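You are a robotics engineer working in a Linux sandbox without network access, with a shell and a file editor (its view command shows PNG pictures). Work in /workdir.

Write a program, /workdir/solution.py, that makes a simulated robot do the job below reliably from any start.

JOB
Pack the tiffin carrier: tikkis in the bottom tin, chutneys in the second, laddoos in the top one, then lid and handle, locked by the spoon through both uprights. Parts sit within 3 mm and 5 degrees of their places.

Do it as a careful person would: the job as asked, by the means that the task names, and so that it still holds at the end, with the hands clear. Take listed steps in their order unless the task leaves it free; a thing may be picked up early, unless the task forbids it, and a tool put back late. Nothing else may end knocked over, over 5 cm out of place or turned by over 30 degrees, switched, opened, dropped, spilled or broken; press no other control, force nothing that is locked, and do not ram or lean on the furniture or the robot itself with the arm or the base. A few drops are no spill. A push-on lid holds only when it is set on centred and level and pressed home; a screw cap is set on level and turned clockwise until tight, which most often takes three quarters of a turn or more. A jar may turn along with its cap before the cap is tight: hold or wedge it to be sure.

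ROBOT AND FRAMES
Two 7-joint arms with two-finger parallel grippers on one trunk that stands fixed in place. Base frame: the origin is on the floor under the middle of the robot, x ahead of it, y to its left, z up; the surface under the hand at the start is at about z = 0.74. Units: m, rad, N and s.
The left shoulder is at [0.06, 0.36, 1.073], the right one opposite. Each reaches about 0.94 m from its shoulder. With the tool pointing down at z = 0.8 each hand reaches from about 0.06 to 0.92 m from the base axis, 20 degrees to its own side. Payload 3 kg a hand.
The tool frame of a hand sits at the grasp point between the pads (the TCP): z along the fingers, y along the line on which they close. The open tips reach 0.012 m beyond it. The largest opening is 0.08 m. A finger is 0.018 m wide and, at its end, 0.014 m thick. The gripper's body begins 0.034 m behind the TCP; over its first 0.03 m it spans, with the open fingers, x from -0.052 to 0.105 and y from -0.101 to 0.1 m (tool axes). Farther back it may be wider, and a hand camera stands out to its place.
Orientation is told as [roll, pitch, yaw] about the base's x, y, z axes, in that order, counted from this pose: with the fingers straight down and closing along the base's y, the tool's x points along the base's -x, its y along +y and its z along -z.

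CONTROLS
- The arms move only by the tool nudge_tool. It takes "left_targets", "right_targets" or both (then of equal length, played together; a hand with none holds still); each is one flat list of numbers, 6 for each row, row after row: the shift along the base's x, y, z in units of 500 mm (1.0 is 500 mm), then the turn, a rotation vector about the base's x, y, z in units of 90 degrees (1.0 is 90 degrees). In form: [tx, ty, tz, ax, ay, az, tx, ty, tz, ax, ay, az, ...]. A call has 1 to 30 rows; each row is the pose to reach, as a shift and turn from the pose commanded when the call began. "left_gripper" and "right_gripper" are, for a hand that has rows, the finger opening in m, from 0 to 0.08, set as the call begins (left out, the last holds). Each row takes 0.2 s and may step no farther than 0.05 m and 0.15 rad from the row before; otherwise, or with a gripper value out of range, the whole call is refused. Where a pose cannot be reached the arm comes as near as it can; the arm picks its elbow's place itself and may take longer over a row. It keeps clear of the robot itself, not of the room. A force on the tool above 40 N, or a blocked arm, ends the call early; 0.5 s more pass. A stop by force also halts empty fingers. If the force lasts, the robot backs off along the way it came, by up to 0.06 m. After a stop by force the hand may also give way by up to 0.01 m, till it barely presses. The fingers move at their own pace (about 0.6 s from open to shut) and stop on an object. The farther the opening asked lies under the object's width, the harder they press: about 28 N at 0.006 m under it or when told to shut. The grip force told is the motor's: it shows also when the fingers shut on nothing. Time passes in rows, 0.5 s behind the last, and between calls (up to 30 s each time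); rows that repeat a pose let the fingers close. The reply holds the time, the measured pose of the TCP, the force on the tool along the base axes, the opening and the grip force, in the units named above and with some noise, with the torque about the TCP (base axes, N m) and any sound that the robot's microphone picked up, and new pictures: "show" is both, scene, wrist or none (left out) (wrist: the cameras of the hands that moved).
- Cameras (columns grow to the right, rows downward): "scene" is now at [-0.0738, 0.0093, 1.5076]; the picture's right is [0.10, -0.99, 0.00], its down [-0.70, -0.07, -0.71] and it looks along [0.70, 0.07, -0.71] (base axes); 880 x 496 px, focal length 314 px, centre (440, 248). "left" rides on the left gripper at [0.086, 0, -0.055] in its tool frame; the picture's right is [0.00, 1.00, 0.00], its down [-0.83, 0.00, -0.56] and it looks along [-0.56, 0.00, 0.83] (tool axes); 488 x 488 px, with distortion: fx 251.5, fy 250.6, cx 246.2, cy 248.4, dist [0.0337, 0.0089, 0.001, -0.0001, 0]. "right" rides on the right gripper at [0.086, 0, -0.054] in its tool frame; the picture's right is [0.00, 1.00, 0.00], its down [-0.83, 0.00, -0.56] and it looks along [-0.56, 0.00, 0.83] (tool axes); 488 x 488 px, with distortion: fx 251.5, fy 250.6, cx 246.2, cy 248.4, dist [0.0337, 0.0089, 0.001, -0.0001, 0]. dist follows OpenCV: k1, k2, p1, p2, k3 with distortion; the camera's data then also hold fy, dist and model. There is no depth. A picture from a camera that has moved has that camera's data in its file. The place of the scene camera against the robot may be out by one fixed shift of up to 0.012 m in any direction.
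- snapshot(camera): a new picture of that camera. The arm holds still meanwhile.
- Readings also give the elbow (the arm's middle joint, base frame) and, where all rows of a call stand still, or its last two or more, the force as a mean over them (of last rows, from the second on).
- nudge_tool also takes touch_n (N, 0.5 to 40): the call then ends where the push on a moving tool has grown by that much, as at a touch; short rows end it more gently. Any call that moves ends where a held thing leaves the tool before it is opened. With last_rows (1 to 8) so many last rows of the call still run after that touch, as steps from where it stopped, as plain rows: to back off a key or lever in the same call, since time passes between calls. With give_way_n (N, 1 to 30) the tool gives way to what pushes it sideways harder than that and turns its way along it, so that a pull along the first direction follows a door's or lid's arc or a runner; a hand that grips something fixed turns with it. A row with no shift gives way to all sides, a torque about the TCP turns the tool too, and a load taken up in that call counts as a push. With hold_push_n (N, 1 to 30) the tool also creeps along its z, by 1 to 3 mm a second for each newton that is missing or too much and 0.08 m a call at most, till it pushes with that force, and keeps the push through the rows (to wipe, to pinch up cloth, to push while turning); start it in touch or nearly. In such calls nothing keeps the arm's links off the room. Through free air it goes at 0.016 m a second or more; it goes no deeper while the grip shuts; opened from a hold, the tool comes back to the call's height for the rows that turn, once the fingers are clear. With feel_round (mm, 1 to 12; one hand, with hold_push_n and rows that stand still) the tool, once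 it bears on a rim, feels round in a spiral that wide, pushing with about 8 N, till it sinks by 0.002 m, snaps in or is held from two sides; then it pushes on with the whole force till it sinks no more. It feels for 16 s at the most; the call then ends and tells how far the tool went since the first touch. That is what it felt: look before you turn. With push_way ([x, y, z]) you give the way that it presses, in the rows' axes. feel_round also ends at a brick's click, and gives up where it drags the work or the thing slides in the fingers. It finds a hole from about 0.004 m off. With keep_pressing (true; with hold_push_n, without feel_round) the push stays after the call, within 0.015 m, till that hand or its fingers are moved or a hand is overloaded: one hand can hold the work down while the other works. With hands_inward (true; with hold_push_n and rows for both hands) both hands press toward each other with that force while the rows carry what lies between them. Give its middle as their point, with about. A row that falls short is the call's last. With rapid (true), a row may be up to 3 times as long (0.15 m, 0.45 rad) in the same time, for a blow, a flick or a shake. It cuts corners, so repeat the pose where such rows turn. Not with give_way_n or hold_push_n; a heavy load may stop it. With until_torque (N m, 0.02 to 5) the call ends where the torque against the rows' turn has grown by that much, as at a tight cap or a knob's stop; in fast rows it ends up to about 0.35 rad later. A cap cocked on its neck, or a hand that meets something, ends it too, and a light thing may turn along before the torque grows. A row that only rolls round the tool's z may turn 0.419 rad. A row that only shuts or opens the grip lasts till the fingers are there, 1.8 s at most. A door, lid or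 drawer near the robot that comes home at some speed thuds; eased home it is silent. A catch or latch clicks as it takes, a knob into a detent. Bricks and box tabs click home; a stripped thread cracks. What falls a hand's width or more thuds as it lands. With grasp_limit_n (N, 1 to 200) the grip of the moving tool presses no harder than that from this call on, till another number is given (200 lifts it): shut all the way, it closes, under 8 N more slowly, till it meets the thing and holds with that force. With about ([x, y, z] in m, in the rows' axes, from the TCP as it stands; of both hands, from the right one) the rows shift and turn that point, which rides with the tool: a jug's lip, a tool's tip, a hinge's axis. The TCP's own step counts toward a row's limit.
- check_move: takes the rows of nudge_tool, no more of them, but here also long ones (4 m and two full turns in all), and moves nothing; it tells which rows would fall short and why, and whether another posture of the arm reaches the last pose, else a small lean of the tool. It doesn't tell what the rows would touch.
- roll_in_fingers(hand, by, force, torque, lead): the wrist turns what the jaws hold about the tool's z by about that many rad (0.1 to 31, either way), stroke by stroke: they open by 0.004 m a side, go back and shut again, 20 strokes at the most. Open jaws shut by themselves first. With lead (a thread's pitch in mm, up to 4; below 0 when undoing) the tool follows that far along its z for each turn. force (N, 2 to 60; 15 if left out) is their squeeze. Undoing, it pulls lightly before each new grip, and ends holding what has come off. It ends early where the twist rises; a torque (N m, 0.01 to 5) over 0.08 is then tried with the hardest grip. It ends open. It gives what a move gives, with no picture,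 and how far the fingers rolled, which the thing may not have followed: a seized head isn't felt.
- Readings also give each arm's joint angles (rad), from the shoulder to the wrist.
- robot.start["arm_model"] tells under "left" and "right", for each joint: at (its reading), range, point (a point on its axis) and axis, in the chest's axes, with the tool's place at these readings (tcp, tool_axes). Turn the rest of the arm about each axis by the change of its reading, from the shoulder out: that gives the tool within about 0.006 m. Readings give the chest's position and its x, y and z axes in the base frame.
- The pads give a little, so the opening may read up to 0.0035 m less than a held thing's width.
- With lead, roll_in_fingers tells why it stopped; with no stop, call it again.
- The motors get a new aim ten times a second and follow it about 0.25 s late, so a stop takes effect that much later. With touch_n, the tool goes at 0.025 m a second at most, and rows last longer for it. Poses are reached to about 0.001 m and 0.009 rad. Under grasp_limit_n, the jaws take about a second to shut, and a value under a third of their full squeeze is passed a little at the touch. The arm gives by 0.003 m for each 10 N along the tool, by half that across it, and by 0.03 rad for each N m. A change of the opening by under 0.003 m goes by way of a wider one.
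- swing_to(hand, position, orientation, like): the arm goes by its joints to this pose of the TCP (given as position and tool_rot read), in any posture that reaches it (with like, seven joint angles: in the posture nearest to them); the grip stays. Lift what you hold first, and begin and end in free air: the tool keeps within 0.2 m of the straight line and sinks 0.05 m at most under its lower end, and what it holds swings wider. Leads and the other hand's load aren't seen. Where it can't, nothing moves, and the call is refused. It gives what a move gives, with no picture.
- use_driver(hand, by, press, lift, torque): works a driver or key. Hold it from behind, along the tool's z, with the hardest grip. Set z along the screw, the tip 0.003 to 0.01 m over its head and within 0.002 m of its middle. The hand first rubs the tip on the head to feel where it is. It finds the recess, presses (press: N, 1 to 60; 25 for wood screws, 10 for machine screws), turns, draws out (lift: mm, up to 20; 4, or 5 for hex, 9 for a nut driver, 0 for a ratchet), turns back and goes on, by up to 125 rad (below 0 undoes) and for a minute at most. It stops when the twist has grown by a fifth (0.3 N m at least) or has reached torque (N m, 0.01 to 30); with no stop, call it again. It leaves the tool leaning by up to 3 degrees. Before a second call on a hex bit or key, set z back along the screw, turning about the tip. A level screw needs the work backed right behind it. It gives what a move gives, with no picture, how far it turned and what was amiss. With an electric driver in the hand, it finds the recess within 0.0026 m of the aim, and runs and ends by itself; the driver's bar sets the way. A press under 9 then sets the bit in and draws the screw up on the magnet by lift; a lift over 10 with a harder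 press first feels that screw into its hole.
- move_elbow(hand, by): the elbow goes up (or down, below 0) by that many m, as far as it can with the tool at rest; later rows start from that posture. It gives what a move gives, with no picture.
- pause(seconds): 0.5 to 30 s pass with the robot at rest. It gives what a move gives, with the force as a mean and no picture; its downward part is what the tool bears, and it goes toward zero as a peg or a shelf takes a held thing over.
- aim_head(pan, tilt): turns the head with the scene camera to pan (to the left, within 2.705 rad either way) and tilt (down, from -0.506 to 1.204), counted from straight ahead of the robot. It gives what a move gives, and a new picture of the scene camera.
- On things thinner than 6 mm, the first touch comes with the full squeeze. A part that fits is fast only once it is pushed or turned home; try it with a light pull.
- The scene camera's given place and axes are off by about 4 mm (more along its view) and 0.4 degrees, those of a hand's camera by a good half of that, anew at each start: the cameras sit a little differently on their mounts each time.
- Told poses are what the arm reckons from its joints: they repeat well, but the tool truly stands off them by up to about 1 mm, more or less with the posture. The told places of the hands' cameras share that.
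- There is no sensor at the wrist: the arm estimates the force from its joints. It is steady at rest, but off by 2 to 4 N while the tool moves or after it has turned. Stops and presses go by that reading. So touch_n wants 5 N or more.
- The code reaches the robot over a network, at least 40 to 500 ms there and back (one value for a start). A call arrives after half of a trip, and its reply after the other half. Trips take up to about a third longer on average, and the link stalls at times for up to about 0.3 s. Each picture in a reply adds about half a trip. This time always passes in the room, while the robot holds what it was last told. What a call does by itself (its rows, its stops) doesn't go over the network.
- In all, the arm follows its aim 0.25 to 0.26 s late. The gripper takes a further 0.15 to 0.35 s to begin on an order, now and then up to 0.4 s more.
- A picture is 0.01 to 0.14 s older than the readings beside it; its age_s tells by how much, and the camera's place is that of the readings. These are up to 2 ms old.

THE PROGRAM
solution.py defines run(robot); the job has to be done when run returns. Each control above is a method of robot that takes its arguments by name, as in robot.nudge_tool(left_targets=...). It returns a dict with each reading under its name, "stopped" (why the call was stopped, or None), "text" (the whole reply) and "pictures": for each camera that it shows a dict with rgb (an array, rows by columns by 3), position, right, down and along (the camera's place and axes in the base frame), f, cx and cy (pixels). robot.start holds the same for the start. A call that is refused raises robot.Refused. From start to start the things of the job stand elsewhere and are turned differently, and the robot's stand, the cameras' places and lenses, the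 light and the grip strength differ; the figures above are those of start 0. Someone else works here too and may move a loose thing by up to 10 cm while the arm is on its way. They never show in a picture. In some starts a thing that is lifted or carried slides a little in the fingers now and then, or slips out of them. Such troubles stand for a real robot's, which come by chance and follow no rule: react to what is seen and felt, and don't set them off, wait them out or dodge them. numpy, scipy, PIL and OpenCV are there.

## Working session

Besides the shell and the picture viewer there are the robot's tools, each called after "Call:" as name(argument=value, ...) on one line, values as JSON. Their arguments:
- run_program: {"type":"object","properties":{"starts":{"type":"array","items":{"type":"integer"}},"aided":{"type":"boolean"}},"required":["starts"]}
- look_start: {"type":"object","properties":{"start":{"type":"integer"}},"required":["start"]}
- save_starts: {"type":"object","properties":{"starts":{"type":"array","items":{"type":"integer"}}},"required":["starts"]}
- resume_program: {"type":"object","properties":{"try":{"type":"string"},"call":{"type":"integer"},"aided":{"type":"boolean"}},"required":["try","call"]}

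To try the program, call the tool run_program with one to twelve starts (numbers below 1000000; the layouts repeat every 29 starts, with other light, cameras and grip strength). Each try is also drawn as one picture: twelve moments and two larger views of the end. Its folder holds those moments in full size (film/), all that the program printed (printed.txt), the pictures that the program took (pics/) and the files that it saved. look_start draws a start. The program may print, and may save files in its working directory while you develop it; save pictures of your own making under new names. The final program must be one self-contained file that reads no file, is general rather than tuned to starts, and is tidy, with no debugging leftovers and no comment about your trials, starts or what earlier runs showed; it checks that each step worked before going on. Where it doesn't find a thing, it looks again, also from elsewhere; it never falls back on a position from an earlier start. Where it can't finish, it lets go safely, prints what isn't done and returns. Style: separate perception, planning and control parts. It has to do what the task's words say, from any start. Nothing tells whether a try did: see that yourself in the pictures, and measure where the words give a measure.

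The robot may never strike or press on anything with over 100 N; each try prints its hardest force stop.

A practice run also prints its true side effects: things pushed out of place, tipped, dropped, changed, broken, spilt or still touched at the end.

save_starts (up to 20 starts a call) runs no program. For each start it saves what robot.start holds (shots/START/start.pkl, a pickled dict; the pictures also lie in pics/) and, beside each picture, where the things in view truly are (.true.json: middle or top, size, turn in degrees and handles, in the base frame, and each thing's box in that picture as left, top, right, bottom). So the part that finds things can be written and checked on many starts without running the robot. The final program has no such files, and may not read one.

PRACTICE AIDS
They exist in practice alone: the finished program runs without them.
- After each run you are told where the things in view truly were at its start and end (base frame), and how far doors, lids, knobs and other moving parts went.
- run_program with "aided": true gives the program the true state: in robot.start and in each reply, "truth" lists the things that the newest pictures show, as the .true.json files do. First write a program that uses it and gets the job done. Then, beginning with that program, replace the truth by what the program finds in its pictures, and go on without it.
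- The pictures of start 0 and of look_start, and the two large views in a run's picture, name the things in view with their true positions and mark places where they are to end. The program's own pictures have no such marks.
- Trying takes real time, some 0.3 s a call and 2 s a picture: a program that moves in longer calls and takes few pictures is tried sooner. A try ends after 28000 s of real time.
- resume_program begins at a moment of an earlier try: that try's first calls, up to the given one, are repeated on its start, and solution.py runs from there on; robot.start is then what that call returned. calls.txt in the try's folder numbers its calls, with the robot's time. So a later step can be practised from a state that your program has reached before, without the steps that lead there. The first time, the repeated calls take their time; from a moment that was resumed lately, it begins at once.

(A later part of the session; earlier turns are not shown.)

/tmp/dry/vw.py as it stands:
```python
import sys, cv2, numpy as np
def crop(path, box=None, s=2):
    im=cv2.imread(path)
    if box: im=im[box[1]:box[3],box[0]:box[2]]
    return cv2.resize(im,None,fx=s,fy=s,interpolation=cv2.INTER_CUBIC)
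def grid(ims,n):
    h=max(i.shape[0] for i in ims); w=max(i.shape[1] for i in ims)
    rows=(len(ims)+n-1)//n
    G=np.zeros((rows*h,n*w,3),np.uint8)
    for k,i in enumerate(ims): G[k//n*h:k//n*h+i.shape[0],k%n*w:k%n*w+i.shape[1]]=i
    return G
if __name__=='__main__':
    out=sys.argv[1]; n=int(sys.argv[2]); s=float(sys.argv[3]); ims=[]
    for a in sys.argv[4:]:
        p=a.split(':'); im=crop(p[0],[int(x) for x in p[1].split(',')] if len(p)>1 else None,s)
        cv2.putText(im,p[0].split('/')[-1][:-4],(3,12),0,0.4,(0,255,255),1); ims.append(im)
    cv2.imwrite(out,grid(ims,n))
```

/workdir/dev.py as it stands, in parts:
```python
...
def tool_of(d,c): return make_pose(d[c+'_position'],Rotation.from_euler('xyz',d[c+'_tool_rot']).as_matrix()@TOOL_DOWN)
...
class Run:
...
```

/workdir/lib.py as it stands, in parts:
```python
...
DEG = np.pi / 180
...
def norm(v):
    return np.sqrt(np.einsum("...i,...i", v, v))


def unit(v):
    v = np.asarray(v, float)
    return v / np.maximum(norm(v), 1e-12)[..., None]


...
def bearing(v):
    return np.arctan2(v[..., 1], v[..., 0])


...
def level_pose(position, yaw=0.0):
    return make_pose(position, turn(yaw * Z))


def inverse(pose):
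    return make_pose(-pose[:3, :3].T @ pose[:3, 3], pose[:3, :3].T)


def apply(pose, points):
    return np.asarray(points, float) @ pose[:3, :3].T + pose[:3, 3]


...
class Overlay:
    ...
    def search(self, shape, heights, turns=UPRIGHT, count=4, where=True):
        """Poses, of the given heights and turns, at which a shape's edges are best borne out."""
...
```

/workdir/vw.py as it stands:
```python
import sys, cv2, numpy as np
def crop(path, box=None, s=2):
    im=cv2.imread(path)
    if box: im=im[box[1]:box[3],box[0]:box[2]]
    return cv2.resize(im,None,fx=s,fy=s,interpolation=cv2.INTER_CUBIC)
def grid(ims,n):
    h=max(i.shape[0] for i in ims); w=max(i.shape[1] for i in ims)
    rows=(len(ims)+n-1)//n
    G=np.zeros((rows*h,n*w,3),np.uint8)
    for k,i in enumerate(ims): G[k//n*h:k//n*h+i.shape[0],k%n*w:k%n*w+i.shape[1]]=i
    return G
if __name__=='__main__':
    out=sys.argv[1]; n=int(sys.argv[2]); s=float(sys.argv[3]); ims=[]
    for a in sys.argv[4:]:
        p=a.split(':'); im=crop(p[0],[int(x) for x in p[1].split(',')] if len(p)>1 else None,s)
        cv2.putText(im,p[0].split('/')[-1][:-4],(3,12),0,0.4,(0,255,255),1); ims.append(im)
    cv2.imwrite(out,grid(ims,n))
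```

View /workdir/runs/037_start113/film.png

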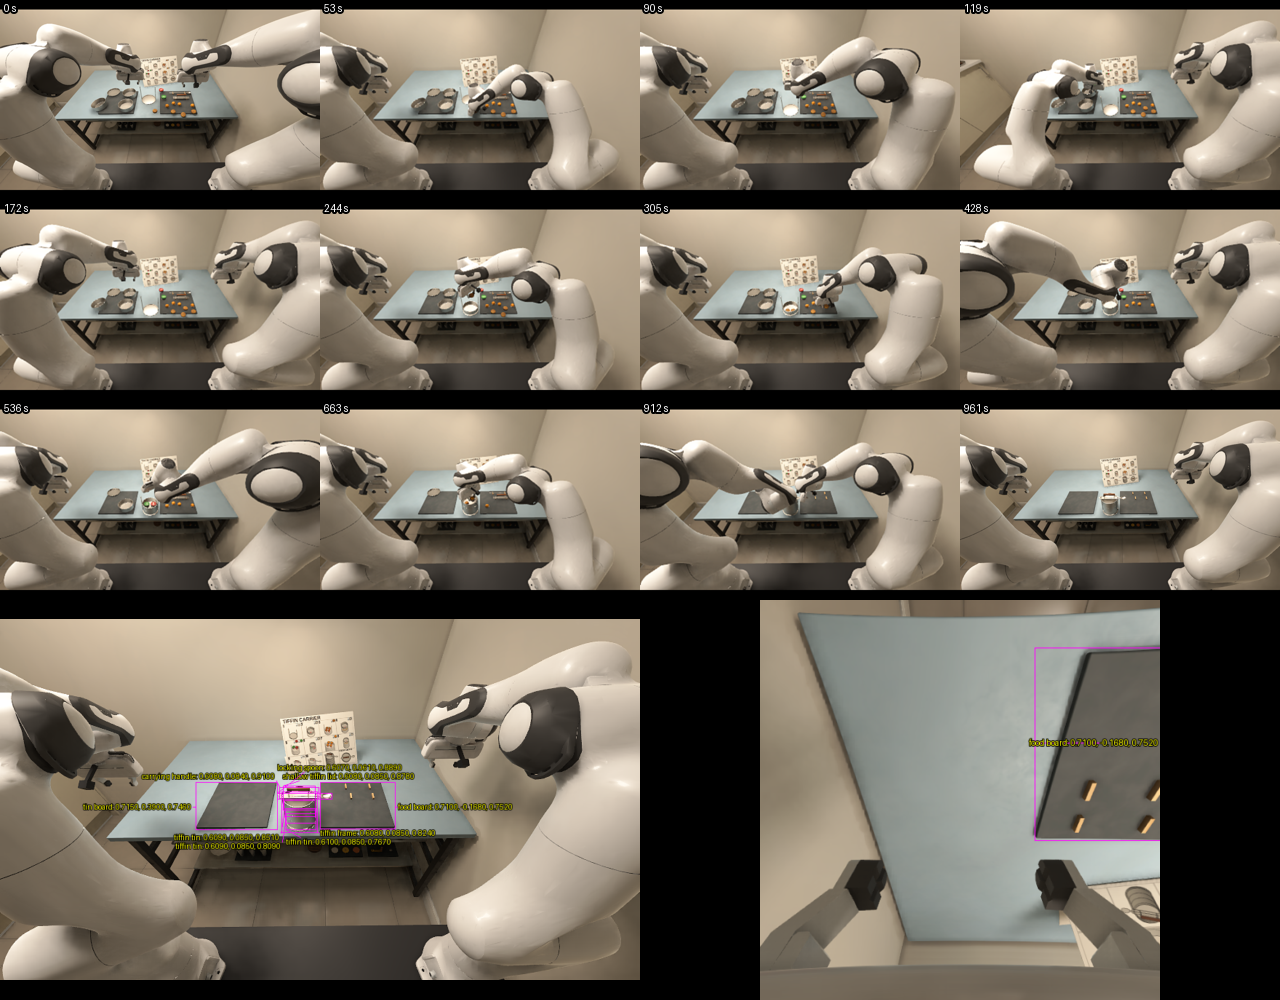

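```bash
cd /workdir && grep -nE '^\[(19[0-9]|2[0-4][0-9])\]' runs/037_start107/printed.txt | cut -c1-170; grep -nE '^\[(4[5-9]|5[0-9]|6[0-9])\]' runs/037_start85/printed.txt | cut -c1-200; grep -E '^\[(4[2-9][0-9]|5[0-9][0-9])\]' runs/037_start113/printed.txt | cut -c1-170
```

```text
84:[192] follow tin [ 0.1  0.2  0.3 -5.9  9.4 -1.8] 0.68 939
85:[192] follow frame [ -0.5   0.4  -0.9  -0.2  -0.4 -14.6] 0.54 422
86:[192] seated? tin [-0.4 -0.5  0.3] 0.4
87:[192] take mint chutney left cost 7.4 lean 16 raised 0.0 drop 7.2
88:[195] follow mint chutney [-0.6  1.1 -0.  -0.  -0.   0. ] 0.88 52
89:[198] width 0.0491 11.2
90:[200] in hand mint chutney [ 0.   0.1  1.2 -0.   0.1 -0. ] 0.52 37
91:[202] in hand mint chutney [-0. -0. -0.  0.  0.  0.] 0.48 38
92:[202] follow tin [ 0.3 -0.  -0.2 -0.7 -0.5  0. ] 0.77 218
93:[207] follow tin [-0.3 -0.  -0.4 -0.7 -0.7 -0. ] 0.77 313
94:[207] follow mint chutney [ 1.3  4.9 -0.   0.   0.  -0. ] 0.86 43
95:[208] take tamarind chutney right cost 6.3 lean 16 raised 0.0 drop 7.2
96:[211] follow tamarind chutney [ 0.2  0.5  0.  -0.   0.   0. ] 0.88 52
97:[214] width 0.0494 6.0
98:[216] in hand tamarind chutney [ 0.   0.1  0.9 -0.   0.1 -0. ] 0.52 39
99:[218] in hand tamarind chutney [ 0. -0.  0.  0. -0.  0.] 0.45 39
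100:[218] follow tin [ 0.1 -0.4 -0.3  0.1 -0.1  0. ] 0.75 217
101:[223] follow tin [-0.3 -0.  -0.4 -0.1 -0.1  0. ] 0.78 305
102:[223] follow tamarind chutney [ 0.  -0.1 -0.  -0.   0.   0. ] 0.74 45
103:[229] follow tin [ 0.3  0.6 -0.2  7.2  0.1 -0.2] 0.69 882
104:[229] follow frame [-0.6 -0.3 -0.8  0.4 -0.3  4.7] 0.5 412
105:[229] follow tamarind chutney [ 2.1 -0.7 -0.   0.   0.  25.6] 0.84 114
106:[229] follow mint chutney [ 1.8  1.2 -0.  -0.  -0.  15.6] 0.85 113
107:[229] packed [('tamarind chutney', [-29.5, -0.2, 16.0], 0), ('mint chutney', [34.0, -2.1, 16.0], 0)]
108:[231] take tin left cost 0.1 lean 0 raised 0.0 drop 0.0
109:[233] follow tin [-0.8  0.2 -0.2  1.2  1.8 -0.1] 0.71 264
110:[236] width 0.003 38.8
111:[238] in hand tin [-0.3 -0.1  0.4 11.1 -1.3  0. ] 0.6 81
112:[240] in hand tin [-0.2 -0.1  0.   1.6 -2.2  0. ] 0.61 81
113:[240] follow tin [ 0.3 -0.2 -0.3 -0.3  0.4 -0.1] 0.67 299
114:[243] in hand tin [ 0.1 -0.1 -0.1  0.4  0.7  0. ] 0.69 80
14:[51] follow frame [ 10.4   6.6   0.    0.9  -0.7 -75.2] 0.1 1442
15:[51] Trouble: the frame is not where it was
16:[68] frames [(np.float64(0.48), [0.644, 0.061])]
17:[68] on stack tin [  -3.6   -6.5  -19.  -285.9  163.6    8. ] 0.32 1455
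18:[68] tool handle () [([0.746, -0.267, 0.764], 2, 0.87)]
19:[68] tool spoon () [([0.554, -0.151, 0.759], 2, 0.46), ([0.822, -0.245, 0.763], 0, 0.84), ([0.58, 0.017, 0.763], 2, 0.31), ([0.934, -0.055, 0.763], 5, 0.32)]
20:[68] scene [('frame', [0.644, 0.061, 0.74], 0), ('tin', [0.626, 0.27, 0.752], 0), ('tin', [0.636, 0.498, 0.752], 0), ('tin', [0.791, 0.254, 0.752], 0), ('lid', [0.839, 0.443, 0.752], 0), ('laddoo',
[425] follow spoon [  0.8   0.7  -1.8  -5.5  -0.5 -10.8] 0.74 446
[425] take spoon right cost 0.3 lean 0 raised 0.0 drop 0.0
[427] follow spoon [ -0.6  -2.9   1.1 -32.   -0.6   6.2] 0.92 227
[430] width 0.0073 24.0
[432] Trouble: the spoon is not in the fingers
[452] frames [(np.float64(0.24), [0.608, 0.085]), (np.float64(0.23), [0.608, 0.085])]
[452] on stack spoon [14.1 -3.9  0.8 -0.   0.3  0.3] 0.16 775
[452] tool spoon () [([0.744, -0.154, 0.762], 2, 0.82), ([0.551, -0.023, 0.756], 1, 0.37)]
[452] scene [('frame', [0.608, 0.085, 0.74], 0), ('tin', [0.609, 0.085, 0.743], 1), ('tin', [0.609, 0.085, 0.785], 0), ('tin', [0.61, 0.085, 0.827], 0), ('lid', [0.608, 0
[460] follow handle [ 0.5 -0.1 -0.1  4.6 -2.8  6.9] 0.64 973
[460] follow frame [-1.2  0.3 -0.4  0.1 -0.  -6.4] 0.45 363
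[461] take spoon right cost 0.7 lean 15 raised 0.0 drop 0.0
[463] follow spoon [ -1.3  -1.7   1.2 -40.2  -2.6  -1.5] 0.92 223
[466] width 0.0073 23.9
[473] follow frame [ 0.6 -0.5 -1.3  0.  -0.   0.9] 0.59 250
[473] in hand spoon [ -1.   -1.3   3.1  -0.5 -39.6  -2.4] 0.51 396
[473] tip [-87.1   0.3   5.2] [ 2.6 -0.5  0.3]
[475] follow frame [-0.  -0.1 -0.2  0.   0.  -0. ] 0.55 127
[475] in hand spoon [-0.3 -0.  -0.  -0.   1.9 -0. ] 0.53 191
[475] tip [-74.4   0.9   1. ] [-1.8  0.  -2.7]
[478] follow frame [ 0.   0.1  0.3 -0.   0.   0. ] 0.59 128
[478] in hand spoon [-0.2 -0.  -0.2 -0.  -1.1  0. ] 0.53 191
[478] tip [-66.1  -0.7   0.5] [0.3 1.2 1.1]
[480] follow frame [ 0.   0.1  0.1 -0.   0.   0. ] 0.55 128
[480] in hand spoon [ 0.3  0.   0.2  0.  -0.9 -0. ] 0.62 198
[480] tip [63.7 -0.6 -0.6] [ 1.   1.2 -0.2]
[483] follow frame [-0.  -0.2  0.   0.   0.   0. ] 0.51 128
[483] in hand spoon [ 0.2  0.   0.  -0.   2.1  0. ] 0.62 200
[483] tip [72.4 -0.3 -0.3] [ 0.2 -1.3 -0.4]
[494] follow handle [-0.1  0.7 -0.2  6.6  0.2 -0.5] 0.57 913
[494] follow frame [-1.  -0.5 -0.5  0.3 -0.1 -0.4] 0.43 341
[494] on stack spoon [-12.    0.7  -0.7   0.1  -4.8  -4.6] 0.58 605
[494] seated? spoon [-12.    0.7  -0.7] 0.3
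[503] follow handle [ 0.1 -0.5 -0.  -8.6  3.6 -3.4] 0.59 909
[503] follow frame [-0.4 -0.1 -0.5  0.8 -0.2  8.8] 0.43 332
[503] on stack spoon [ 0.8  2.2 -0.2 -0.4 -2.8 -4.6] 0.58 606
[505] The carrier is packed and locked.
```

```bash
cd /workdir && ls runs | tr '\n' ' '; cat > st1.py <<'E'
import glob,re,sys,numpy as np
P={'tikki':[(a*24,b*24) for a in(1,-1) for b in(1,-1)],'laddoo':[(a*23.5,b*23.5) for a in(1,-1) for b in(1,-1)],'mint chutney':[(29,0)],'tamarind chutney':[(-29,0)]}
for n in sys.argv[1:]:
  for d in sorted(glob.glob(f'runs/{int(n):03d}_*')):
    last={}
    try: T=open(d+'/printed.txt').read()
    except: continue
    for l in T.splitlines():
        m=re.search(r'packed (\[\(.*)',l)
        if m:
            L=eval(m.group(1)); last[L[0][0].split()[-1]]=L
    o={k:[round(float(min(np.hypot(p[0]-x,p[1]-y) for x,y in P[nm])),1) for nm,p,t in L] for k,L in last.items()}
    print(d[5:],' '.join(f"{k[:3]} {len(v)}:{max(v)}{'!!' if max(v)>3 else ''}" for k,v in o.items()), 'slides',len(re.findall('slide ',T)), re.findall(r'take \w+ chutney.*?drop (\S+)',T))
E
python3 st1.py 22 23 24 25 26 27 28 29 30 37
```

```text
002_start1 004_start1 005_start1 006_start0 006_start10 006_start11 006_start13 006_start17 006_start18 006_start2 006_start21 006_start25 006_start5 007_start5 008_start0 008_start1 009_start1 010_start1 011_start1 012_start1 013_start1 014_start0 014_start3 014_start4 014_start5 015_start21 016_start1 017_start10 017_start11 017_start13 017_start2 018_start13 019_start10 019_start11 019_start13 019_start2 020_start10 020_start11 020_start13 020_start2 021_start0 021_start1 021_start3 021_start4 021_start5 021_start6 021_start7 021_start8 022_start1 023_start12 023_start3 023_start4 023_start7 023_start8 023_start9 024_start8 025_start8 026_start8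 027_start14 027_start15 027_start16 027_start17 027_start18 027_start19 028_start20 028_start21 028_start22 028_start23 028_start24 028_start25 029_start26 029_start27 029_start28 029_start29 029_start31 029_start32 030_start26 031_start29 032_start29 033_start33 033_start34 033_start35 033_start55 033_start56 033_start57 034_start3 034_start4 035_start4 035_start6 036_start6 037_start101 037_start107 037_start113 037_start119 037_start125 037_start85 022_start1 tik 4:3.3!! chu 2:1.0 lad 4:1.7 slides 0 ['7.2', '0.0', '7.2']
023_start12 tik 4:1.3 chu 2:1.1 lad 4:2.1 slides 0 ['0.0', '7.2', '7.2']
023_start3 tik 4:0.9 chu 2:4.1!! lad 4:1.1 slides 0 ['8.5', '0.0', '7.2']
023_start4 tik 4:1.4 chu 2:1.2 lad 4:1.4 slides 0 ['8.5', '16.8']
023_start7 tik 4:0.9 chu 2:2.3 lad 4:1.5 slides 0 ['8.5', '0.0', '7.2']
023_start8 tik 4:1.0 chu 2:7.0!! lad 3:1.1 slides 0 ['7.2', '7.2']
023_start9 tik 4:0.9 chu 2:1.3 lad 4:1.2 slides 0 ['7.2', '0.0', '7.2']
024_start8 lad 3:1.1 slides 0 []
025_start8 lad 3:1.0 slides 0 []
026_start8 lad 4:1.1 slides 0 []
027_start14 tik 4:1.8 chu 2:1.9 lad 4:2.1 slides 0 ['7.2', '0.0', '7.2']
027_start15 tik 4:2.5 chu 2:2.0 lad 4:1.5 slides 0 ['7.2', '7.2']
027_start16 tik 4:1.8 chu 2:0.9 lad 4:1.5 slides 0 ['8.5', '0.0', '7.2']
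027_start17 tik 4:0.9 chu 2:1.7 lad 4:1.1 slides 0 ['7.2', '0.0', '7.2']
027_start18 tik 4:1.5 chu 2:2.3 lad 4:1.4 slides 0 ['8.5', '7.2']
027_start19 tik 4:1.6 chu 2:1.6 lad 4:0.9 slides 0 ['8.5', '7.2']
028_start20 tik 4:2.3 chu 2:3.1!! lad 4:1.6 slides 0 ['7.2', '7.2']
028_start21 tik 4:1.2 chu 2:0.9 lad 4:1.4 slides 0 ['0.0', '7.2', '5.3', '7.2']
028_start22 tik 4:1.2 chu 2:1.4 lad 4:1.6 slides 0 ['7.2', '7.2', '7.2']
028_start23 tik 4:0.9 chu 2:1.1 lad 4:1.5 slides 0 ['24.3', '7.2', '2.4', '7.2']
028_start24 tik 4:1.7 chu 2:0.7 lad 4:2.3 slides 0 ['15.4', '7.2']
028_start25 tik 4:2.8 chu 2:0.8 lad 4:1.4 slides 0 ['7.1', '0.0', '7.2']
029_start26 tik 3:1.8 slides 0 []
029_start27 tik 4:1.4 chu 1:0.9 slides 0 ['7.2', '7.2']
029_start28 tik 4:1.0 chu 2:3.2!! lad 4:0.7 slides 1 ['8.5', '0.0', '7.2', '7.2']
029_start29  slides 0 []
029_start31 tik 4:1.6 chu 1:0.9 slides 0 ['7.2', '0.0', '7.2']
029_start32 tik 3:4.2!! slides 0 []
030_start26 tik 4:2.0 chu 2:0.7 lad 4:2.2 slides 0 ['7.2', '18.5']
037_start101 tik 4:0.9 chu 2:1.7 lad 4:1.2 slides 0 ['7.2', '0.0', '7.2']
037_start107 tik 4:1.5 chu 2:5.4!! lad 4:1.3 slides 0 ['7.2', '7.2']
037_start113 tik 4:1.8 chu 2:1.9 lad 4:1.0 slides 0 ['7.2', '0.0', '7.2']
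037_start119 tik 4:1.3 chu 2:1.5 lad 4:1.0 slides 0 ['7.2', '0.0', '7.2']
037_start125 tik 4:2.5 chu 2:1.6 lad 4:1.0 slides 0 ['7.2', '0.0', '7.2']
037_start85 tik 4:1.3 chu 2:0.9 lad 4:1.3 slides 0 ['8.4', '7.2']
```

```bash
cd /workdir && cat dev.py | head -80; cat cr.py
```

```text
from lib import *
import lib, json, glob, pickle, os, time
from vw import grid
np.set_printoptions(precision=4,suppress=True,linewidth=160)
def pic(path):
    j=json.load(open(path[:-4]+'.json')); j['rgb']=cv2.imread(path)[...,::-1]; return j
def startd(s): return pickle.load(open(f'shots/{s}/start.pkl','rb'))
def tool_of(d,c): return make_pose(d[c+'_position'],Rotation.from_euler('xyz',d[c+'_tool_rot']).as_matrix()@TOOL_DOWN)
def oldview(name,opening=0.0799,cal=True):
    if not name.endswith('.png'):
        r,n=name.split('/'); name=glob.glob(f'runs/{r}_*/pics/{n}*.png')[0]
    side=name[:-4].split('_')[-1]; d=startd(1)
    mount=inverse(tool_of(d,side))@View(d['pictures'][side]).told
    v=View(pic(name),None,opening); v.tool=v.told@inverse(mount); v.side=side
    if cal: v.correct(pickle.load(open('delta1.pkl','rb'))[side])
    return v
def draw(v,edges_list,s=2,box=None,pad=15):
    im=cv2.resize(v.rgb[...,::-1],None,fx=s,fy=s,interpolation=cv2.INTER_CUBIC); allp=[]
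    for k,e in enumerate(edges_list):
        if len(e)==0: continue
        uv=v.project(e[:,:3]); allp.append(uv)
        for u in uv: cv2.circle(im,tuple(np.round(((u+0.5)*s-0.5)*4).astype(int)),3,[(0,0,255),(0,255,0),(255,0,255),(255,255,0),(0,255,255)][k%5],-1,cv2.LINE_AA,2)
    if box=='auto' and allp:
        p=np.vstack(allp); lo=np.clip(p.min(0)-pad,0,v.size-10); hi=np.clip(p.max(0)+pad,10,v.size); box=[*lo,*hi]
    if box is not None and box!='auto':
        b=(np.array(box)*s).astype(int); im=im[b[1]:b[3],b[0]:b[2]]
    return np.ascontiguousarray(im)

def rundir(r):
    if os.path.isdir(str(r)): return r
    n,s=str(r).split('/') if '/' in str(r) else (str(r),'*')
    return sorted(glob.glob(f'runs/{int(n):03d}_start{s}'))[0]
class Run:
    def __init__(s,r,cal=True,ncal=6):
        s.dir=rundir(r); s.log=pickle.load(open(s.dir+'/log.pkl','rb')); s.shots={}; rd={}
        files={c:sorted(glob.glob(f'{s.dir}/pics/*_{c}.png'),key=lambda p:int(os.path.basename(p).split('_')[0])) for c in('left','right','scene')}
        s.readings=[]; s.mount={}
        for c in files: files[c]=files[c][max(0,len(files[c])-sum(c in (e[2].get('pictures') or {}) for e in s.log)):]
        for k,(name,kw,rep) in enumerate(s.log):
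            rd={**rd,**rep}; s.readings.append(rd)
            for c,p in (rep.get('pictures') or {}).items():
                f=files[c].pop(0) if files[c] else None
                if c!='scene':
                    told=camera_pose(p)
                    if k==0: s.mount[c]=inverse(tool_of(rd,c))@told
                    s.shots[k,c]=(f,p,told@inverse(s.mount[c]),rd[c+'_width'])
        s.err={'left':np.zeros(6),'right':np.zeros(6)}
        if cal:
            f=s.dir+'/mount.pkl'
            if not os.path.exists(f): pickle.dump({c:calibrate_mount([s.view(*k) for k in s.shots if k[1]==c][:ncal]) for c in s.err},open(f,'wb'))
            s.err=pickle.load(open(f,'rb'))
    def view(s,k,c=None):
        c=c or [b for a,b in s.shots if a==k][0]
        f,p,tool,w=s.shots[k,c]; sh=(s.readings[k][c+'_position']-tool[:3,3])*(k>15); v=View({**p,'position':p['position']+sh,'rgb':cv2.imread(f)[...,::-1]},shifted(tool,sh),w); v.side=c; v.k=k; v.file=f; v.correct(s.err[c]); return v
    def views(s,last=10**9): return [s.view(*k) for k in s.shots if k[0]<=last]
    def truth(s,last=10**9):
        out=[]
        for name,kw,rep in s.log[:last+1]:
            for t in rep.get('truth') or []:
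                if not any(o['name']==t['name'] and norm(np.array(o['centre'])-t['centre'])<0.012 for o in out): out.append(t)
        return out
SURVEYS=[0,2,5,10,11,13,17,18,21,25]
def ortho(v,z,x=(0.45,1.05),y=(-0.55,0.8),res=0.002,img=None):
    gx,gy=np.meshgrid(np.arange(x[1],x[0],-res),np.arange(y[1],y[0],-res),indexing='ij')
    P=np.dstack([gx,gy,np.full(gx.shape,z)]); px=v.project(P)
    return v.sample(v.rgb if img is None else img,px), v.sample(v.free,px)>250
def calls(R,a,b,side=None):
    for k in range(a,min(b+1,len(R.log))):
        n,kw,rep=R.log[k]; rd=R.readings[k]
        s=side or ('left' if 'left_targets' in kw or kw.get('camera')=='left' else 'right')
        print(k,n[:5],s[0],*[f"{a.split('_')[-1 if 'grip' in a or 'targ' in a else 0][:5]}={(round(b,4) if isinstance(b,float) else b) if 'targets' not in a else len(b)//6}" for a,b in kw.items() if a!='camera'],rd[s+'_position'],rd[s+'_tool_rot'],'w',rd[s+'_width'],rd[s+'_finger_force'],'F',rd[s+'_force'],(rep.get('stopped') or rep.get('refused') or '')[:80],rep.get('sound') or '')
"""cr.py half size RUN a b x,y,z [RUN a b x,y,z ...]: crops round a point"""
from dev import *
import sys
h,s=float(sys.argv[1]),int(sys.argv[2]); A=sys.argv[3:]; rows=[]; n=1200//s
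for r,a,b,p in zip(A[::4],A[1::4],A[2::4],A[3::4]):
    R=Run(r); P=np.array(p.split(','),float); ims=[]
    for v in nearest_views([R.view(*q) for q in R.shots if int(a)<=q[0]<=int(b)],P,n):
        u=v.project(P[None])[0]; w=int(2*h*251/((P-v.eye)@v.pose[:3,2])); im=cv2.getRectSubPix(v.rgb,(w,w),tuple(u))[::-1,::-1,::-1]
        im=cv2.resize(im,(s,s),interpolation=cv2.INTER_CUBIC); cv2.putText(im,str(v.k),(2,12),0,0.4,(0,255,255)); ims.append(im)
    rows.append(np.hstack((ims+[np.zeros((s,s,3),np.uint8)]*n)[:n]))
cv2.imwrite('v/a.png',np.vstack(rows))
```

```bash
cd /workdir && cat > st2.py <<'E'
from dev import *
import sys
np.set_printoptions(precision=1,suppress=True)
for n in sys.argv[1:]:
  for d in sorted(glob.glob(f'runs/{int(n):03d}_*')):
    R=Run(d,cal=False); held={}; fr=None
    for k,(nm,kw,rep) in enumerate(R.log):
        T=rep.get('truth') or []; rd=R.readings[k]
        for t in T:
            if t['name']=='tiffin frame': fr=level_pose((*t['centre'][:2],0.74),t['yaw']*DEG)
        for t in T:
            if 'chutney' not in t['name'] or fr is None: continue
            c=np.array(t['centre']); p=apply(inverse(fr),c)*1e3
            for s in('left','right'):
                tl=tool_of(rd,s); q=c-tl[:3,3]
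                if norm(q)<0.03 and rd[s+'_width']<0.052:
                    ax=unit(np.cross(tl[:3,1],-Z)); held[t['name']]=(k,s,np.array([q@ax,q@tl[:3,1],q[2]])*1e3,t['tilt'],round(np.arcsin(tl[2,0])/DEG),ax,tl[:3,1])
            if t['name'] in held and held[t['name']][0]<k and norm(p[:2])<60 and p[2]<75:
                k0,s,q,tilt,lean,ax,ay=held.pop(t['name'])
                kr=[j for j in range(k0,k) if s+'_gripper' in R.log[j][1]]
                if not kr: continue
                rel=tool_of(R.readings[kr[0]],s); was=rel[:3,3]+(q[0]*ax+q[1]*ay+q[2]*Z)/1e3; m=(c-was)*1e3
                print(d[5:],t['name'][:4],k,s[0],'lean',lean,'inhand',q,'tilt',tilt,'moved',np.array([m@ax,m@ay,m[2]]),'end',p[:2],'ax',round(bearing(fr[:3,:3].T@ax)/DEG))
E
python3 st2.py 23 27 28 29
```

```text
(no output)
```

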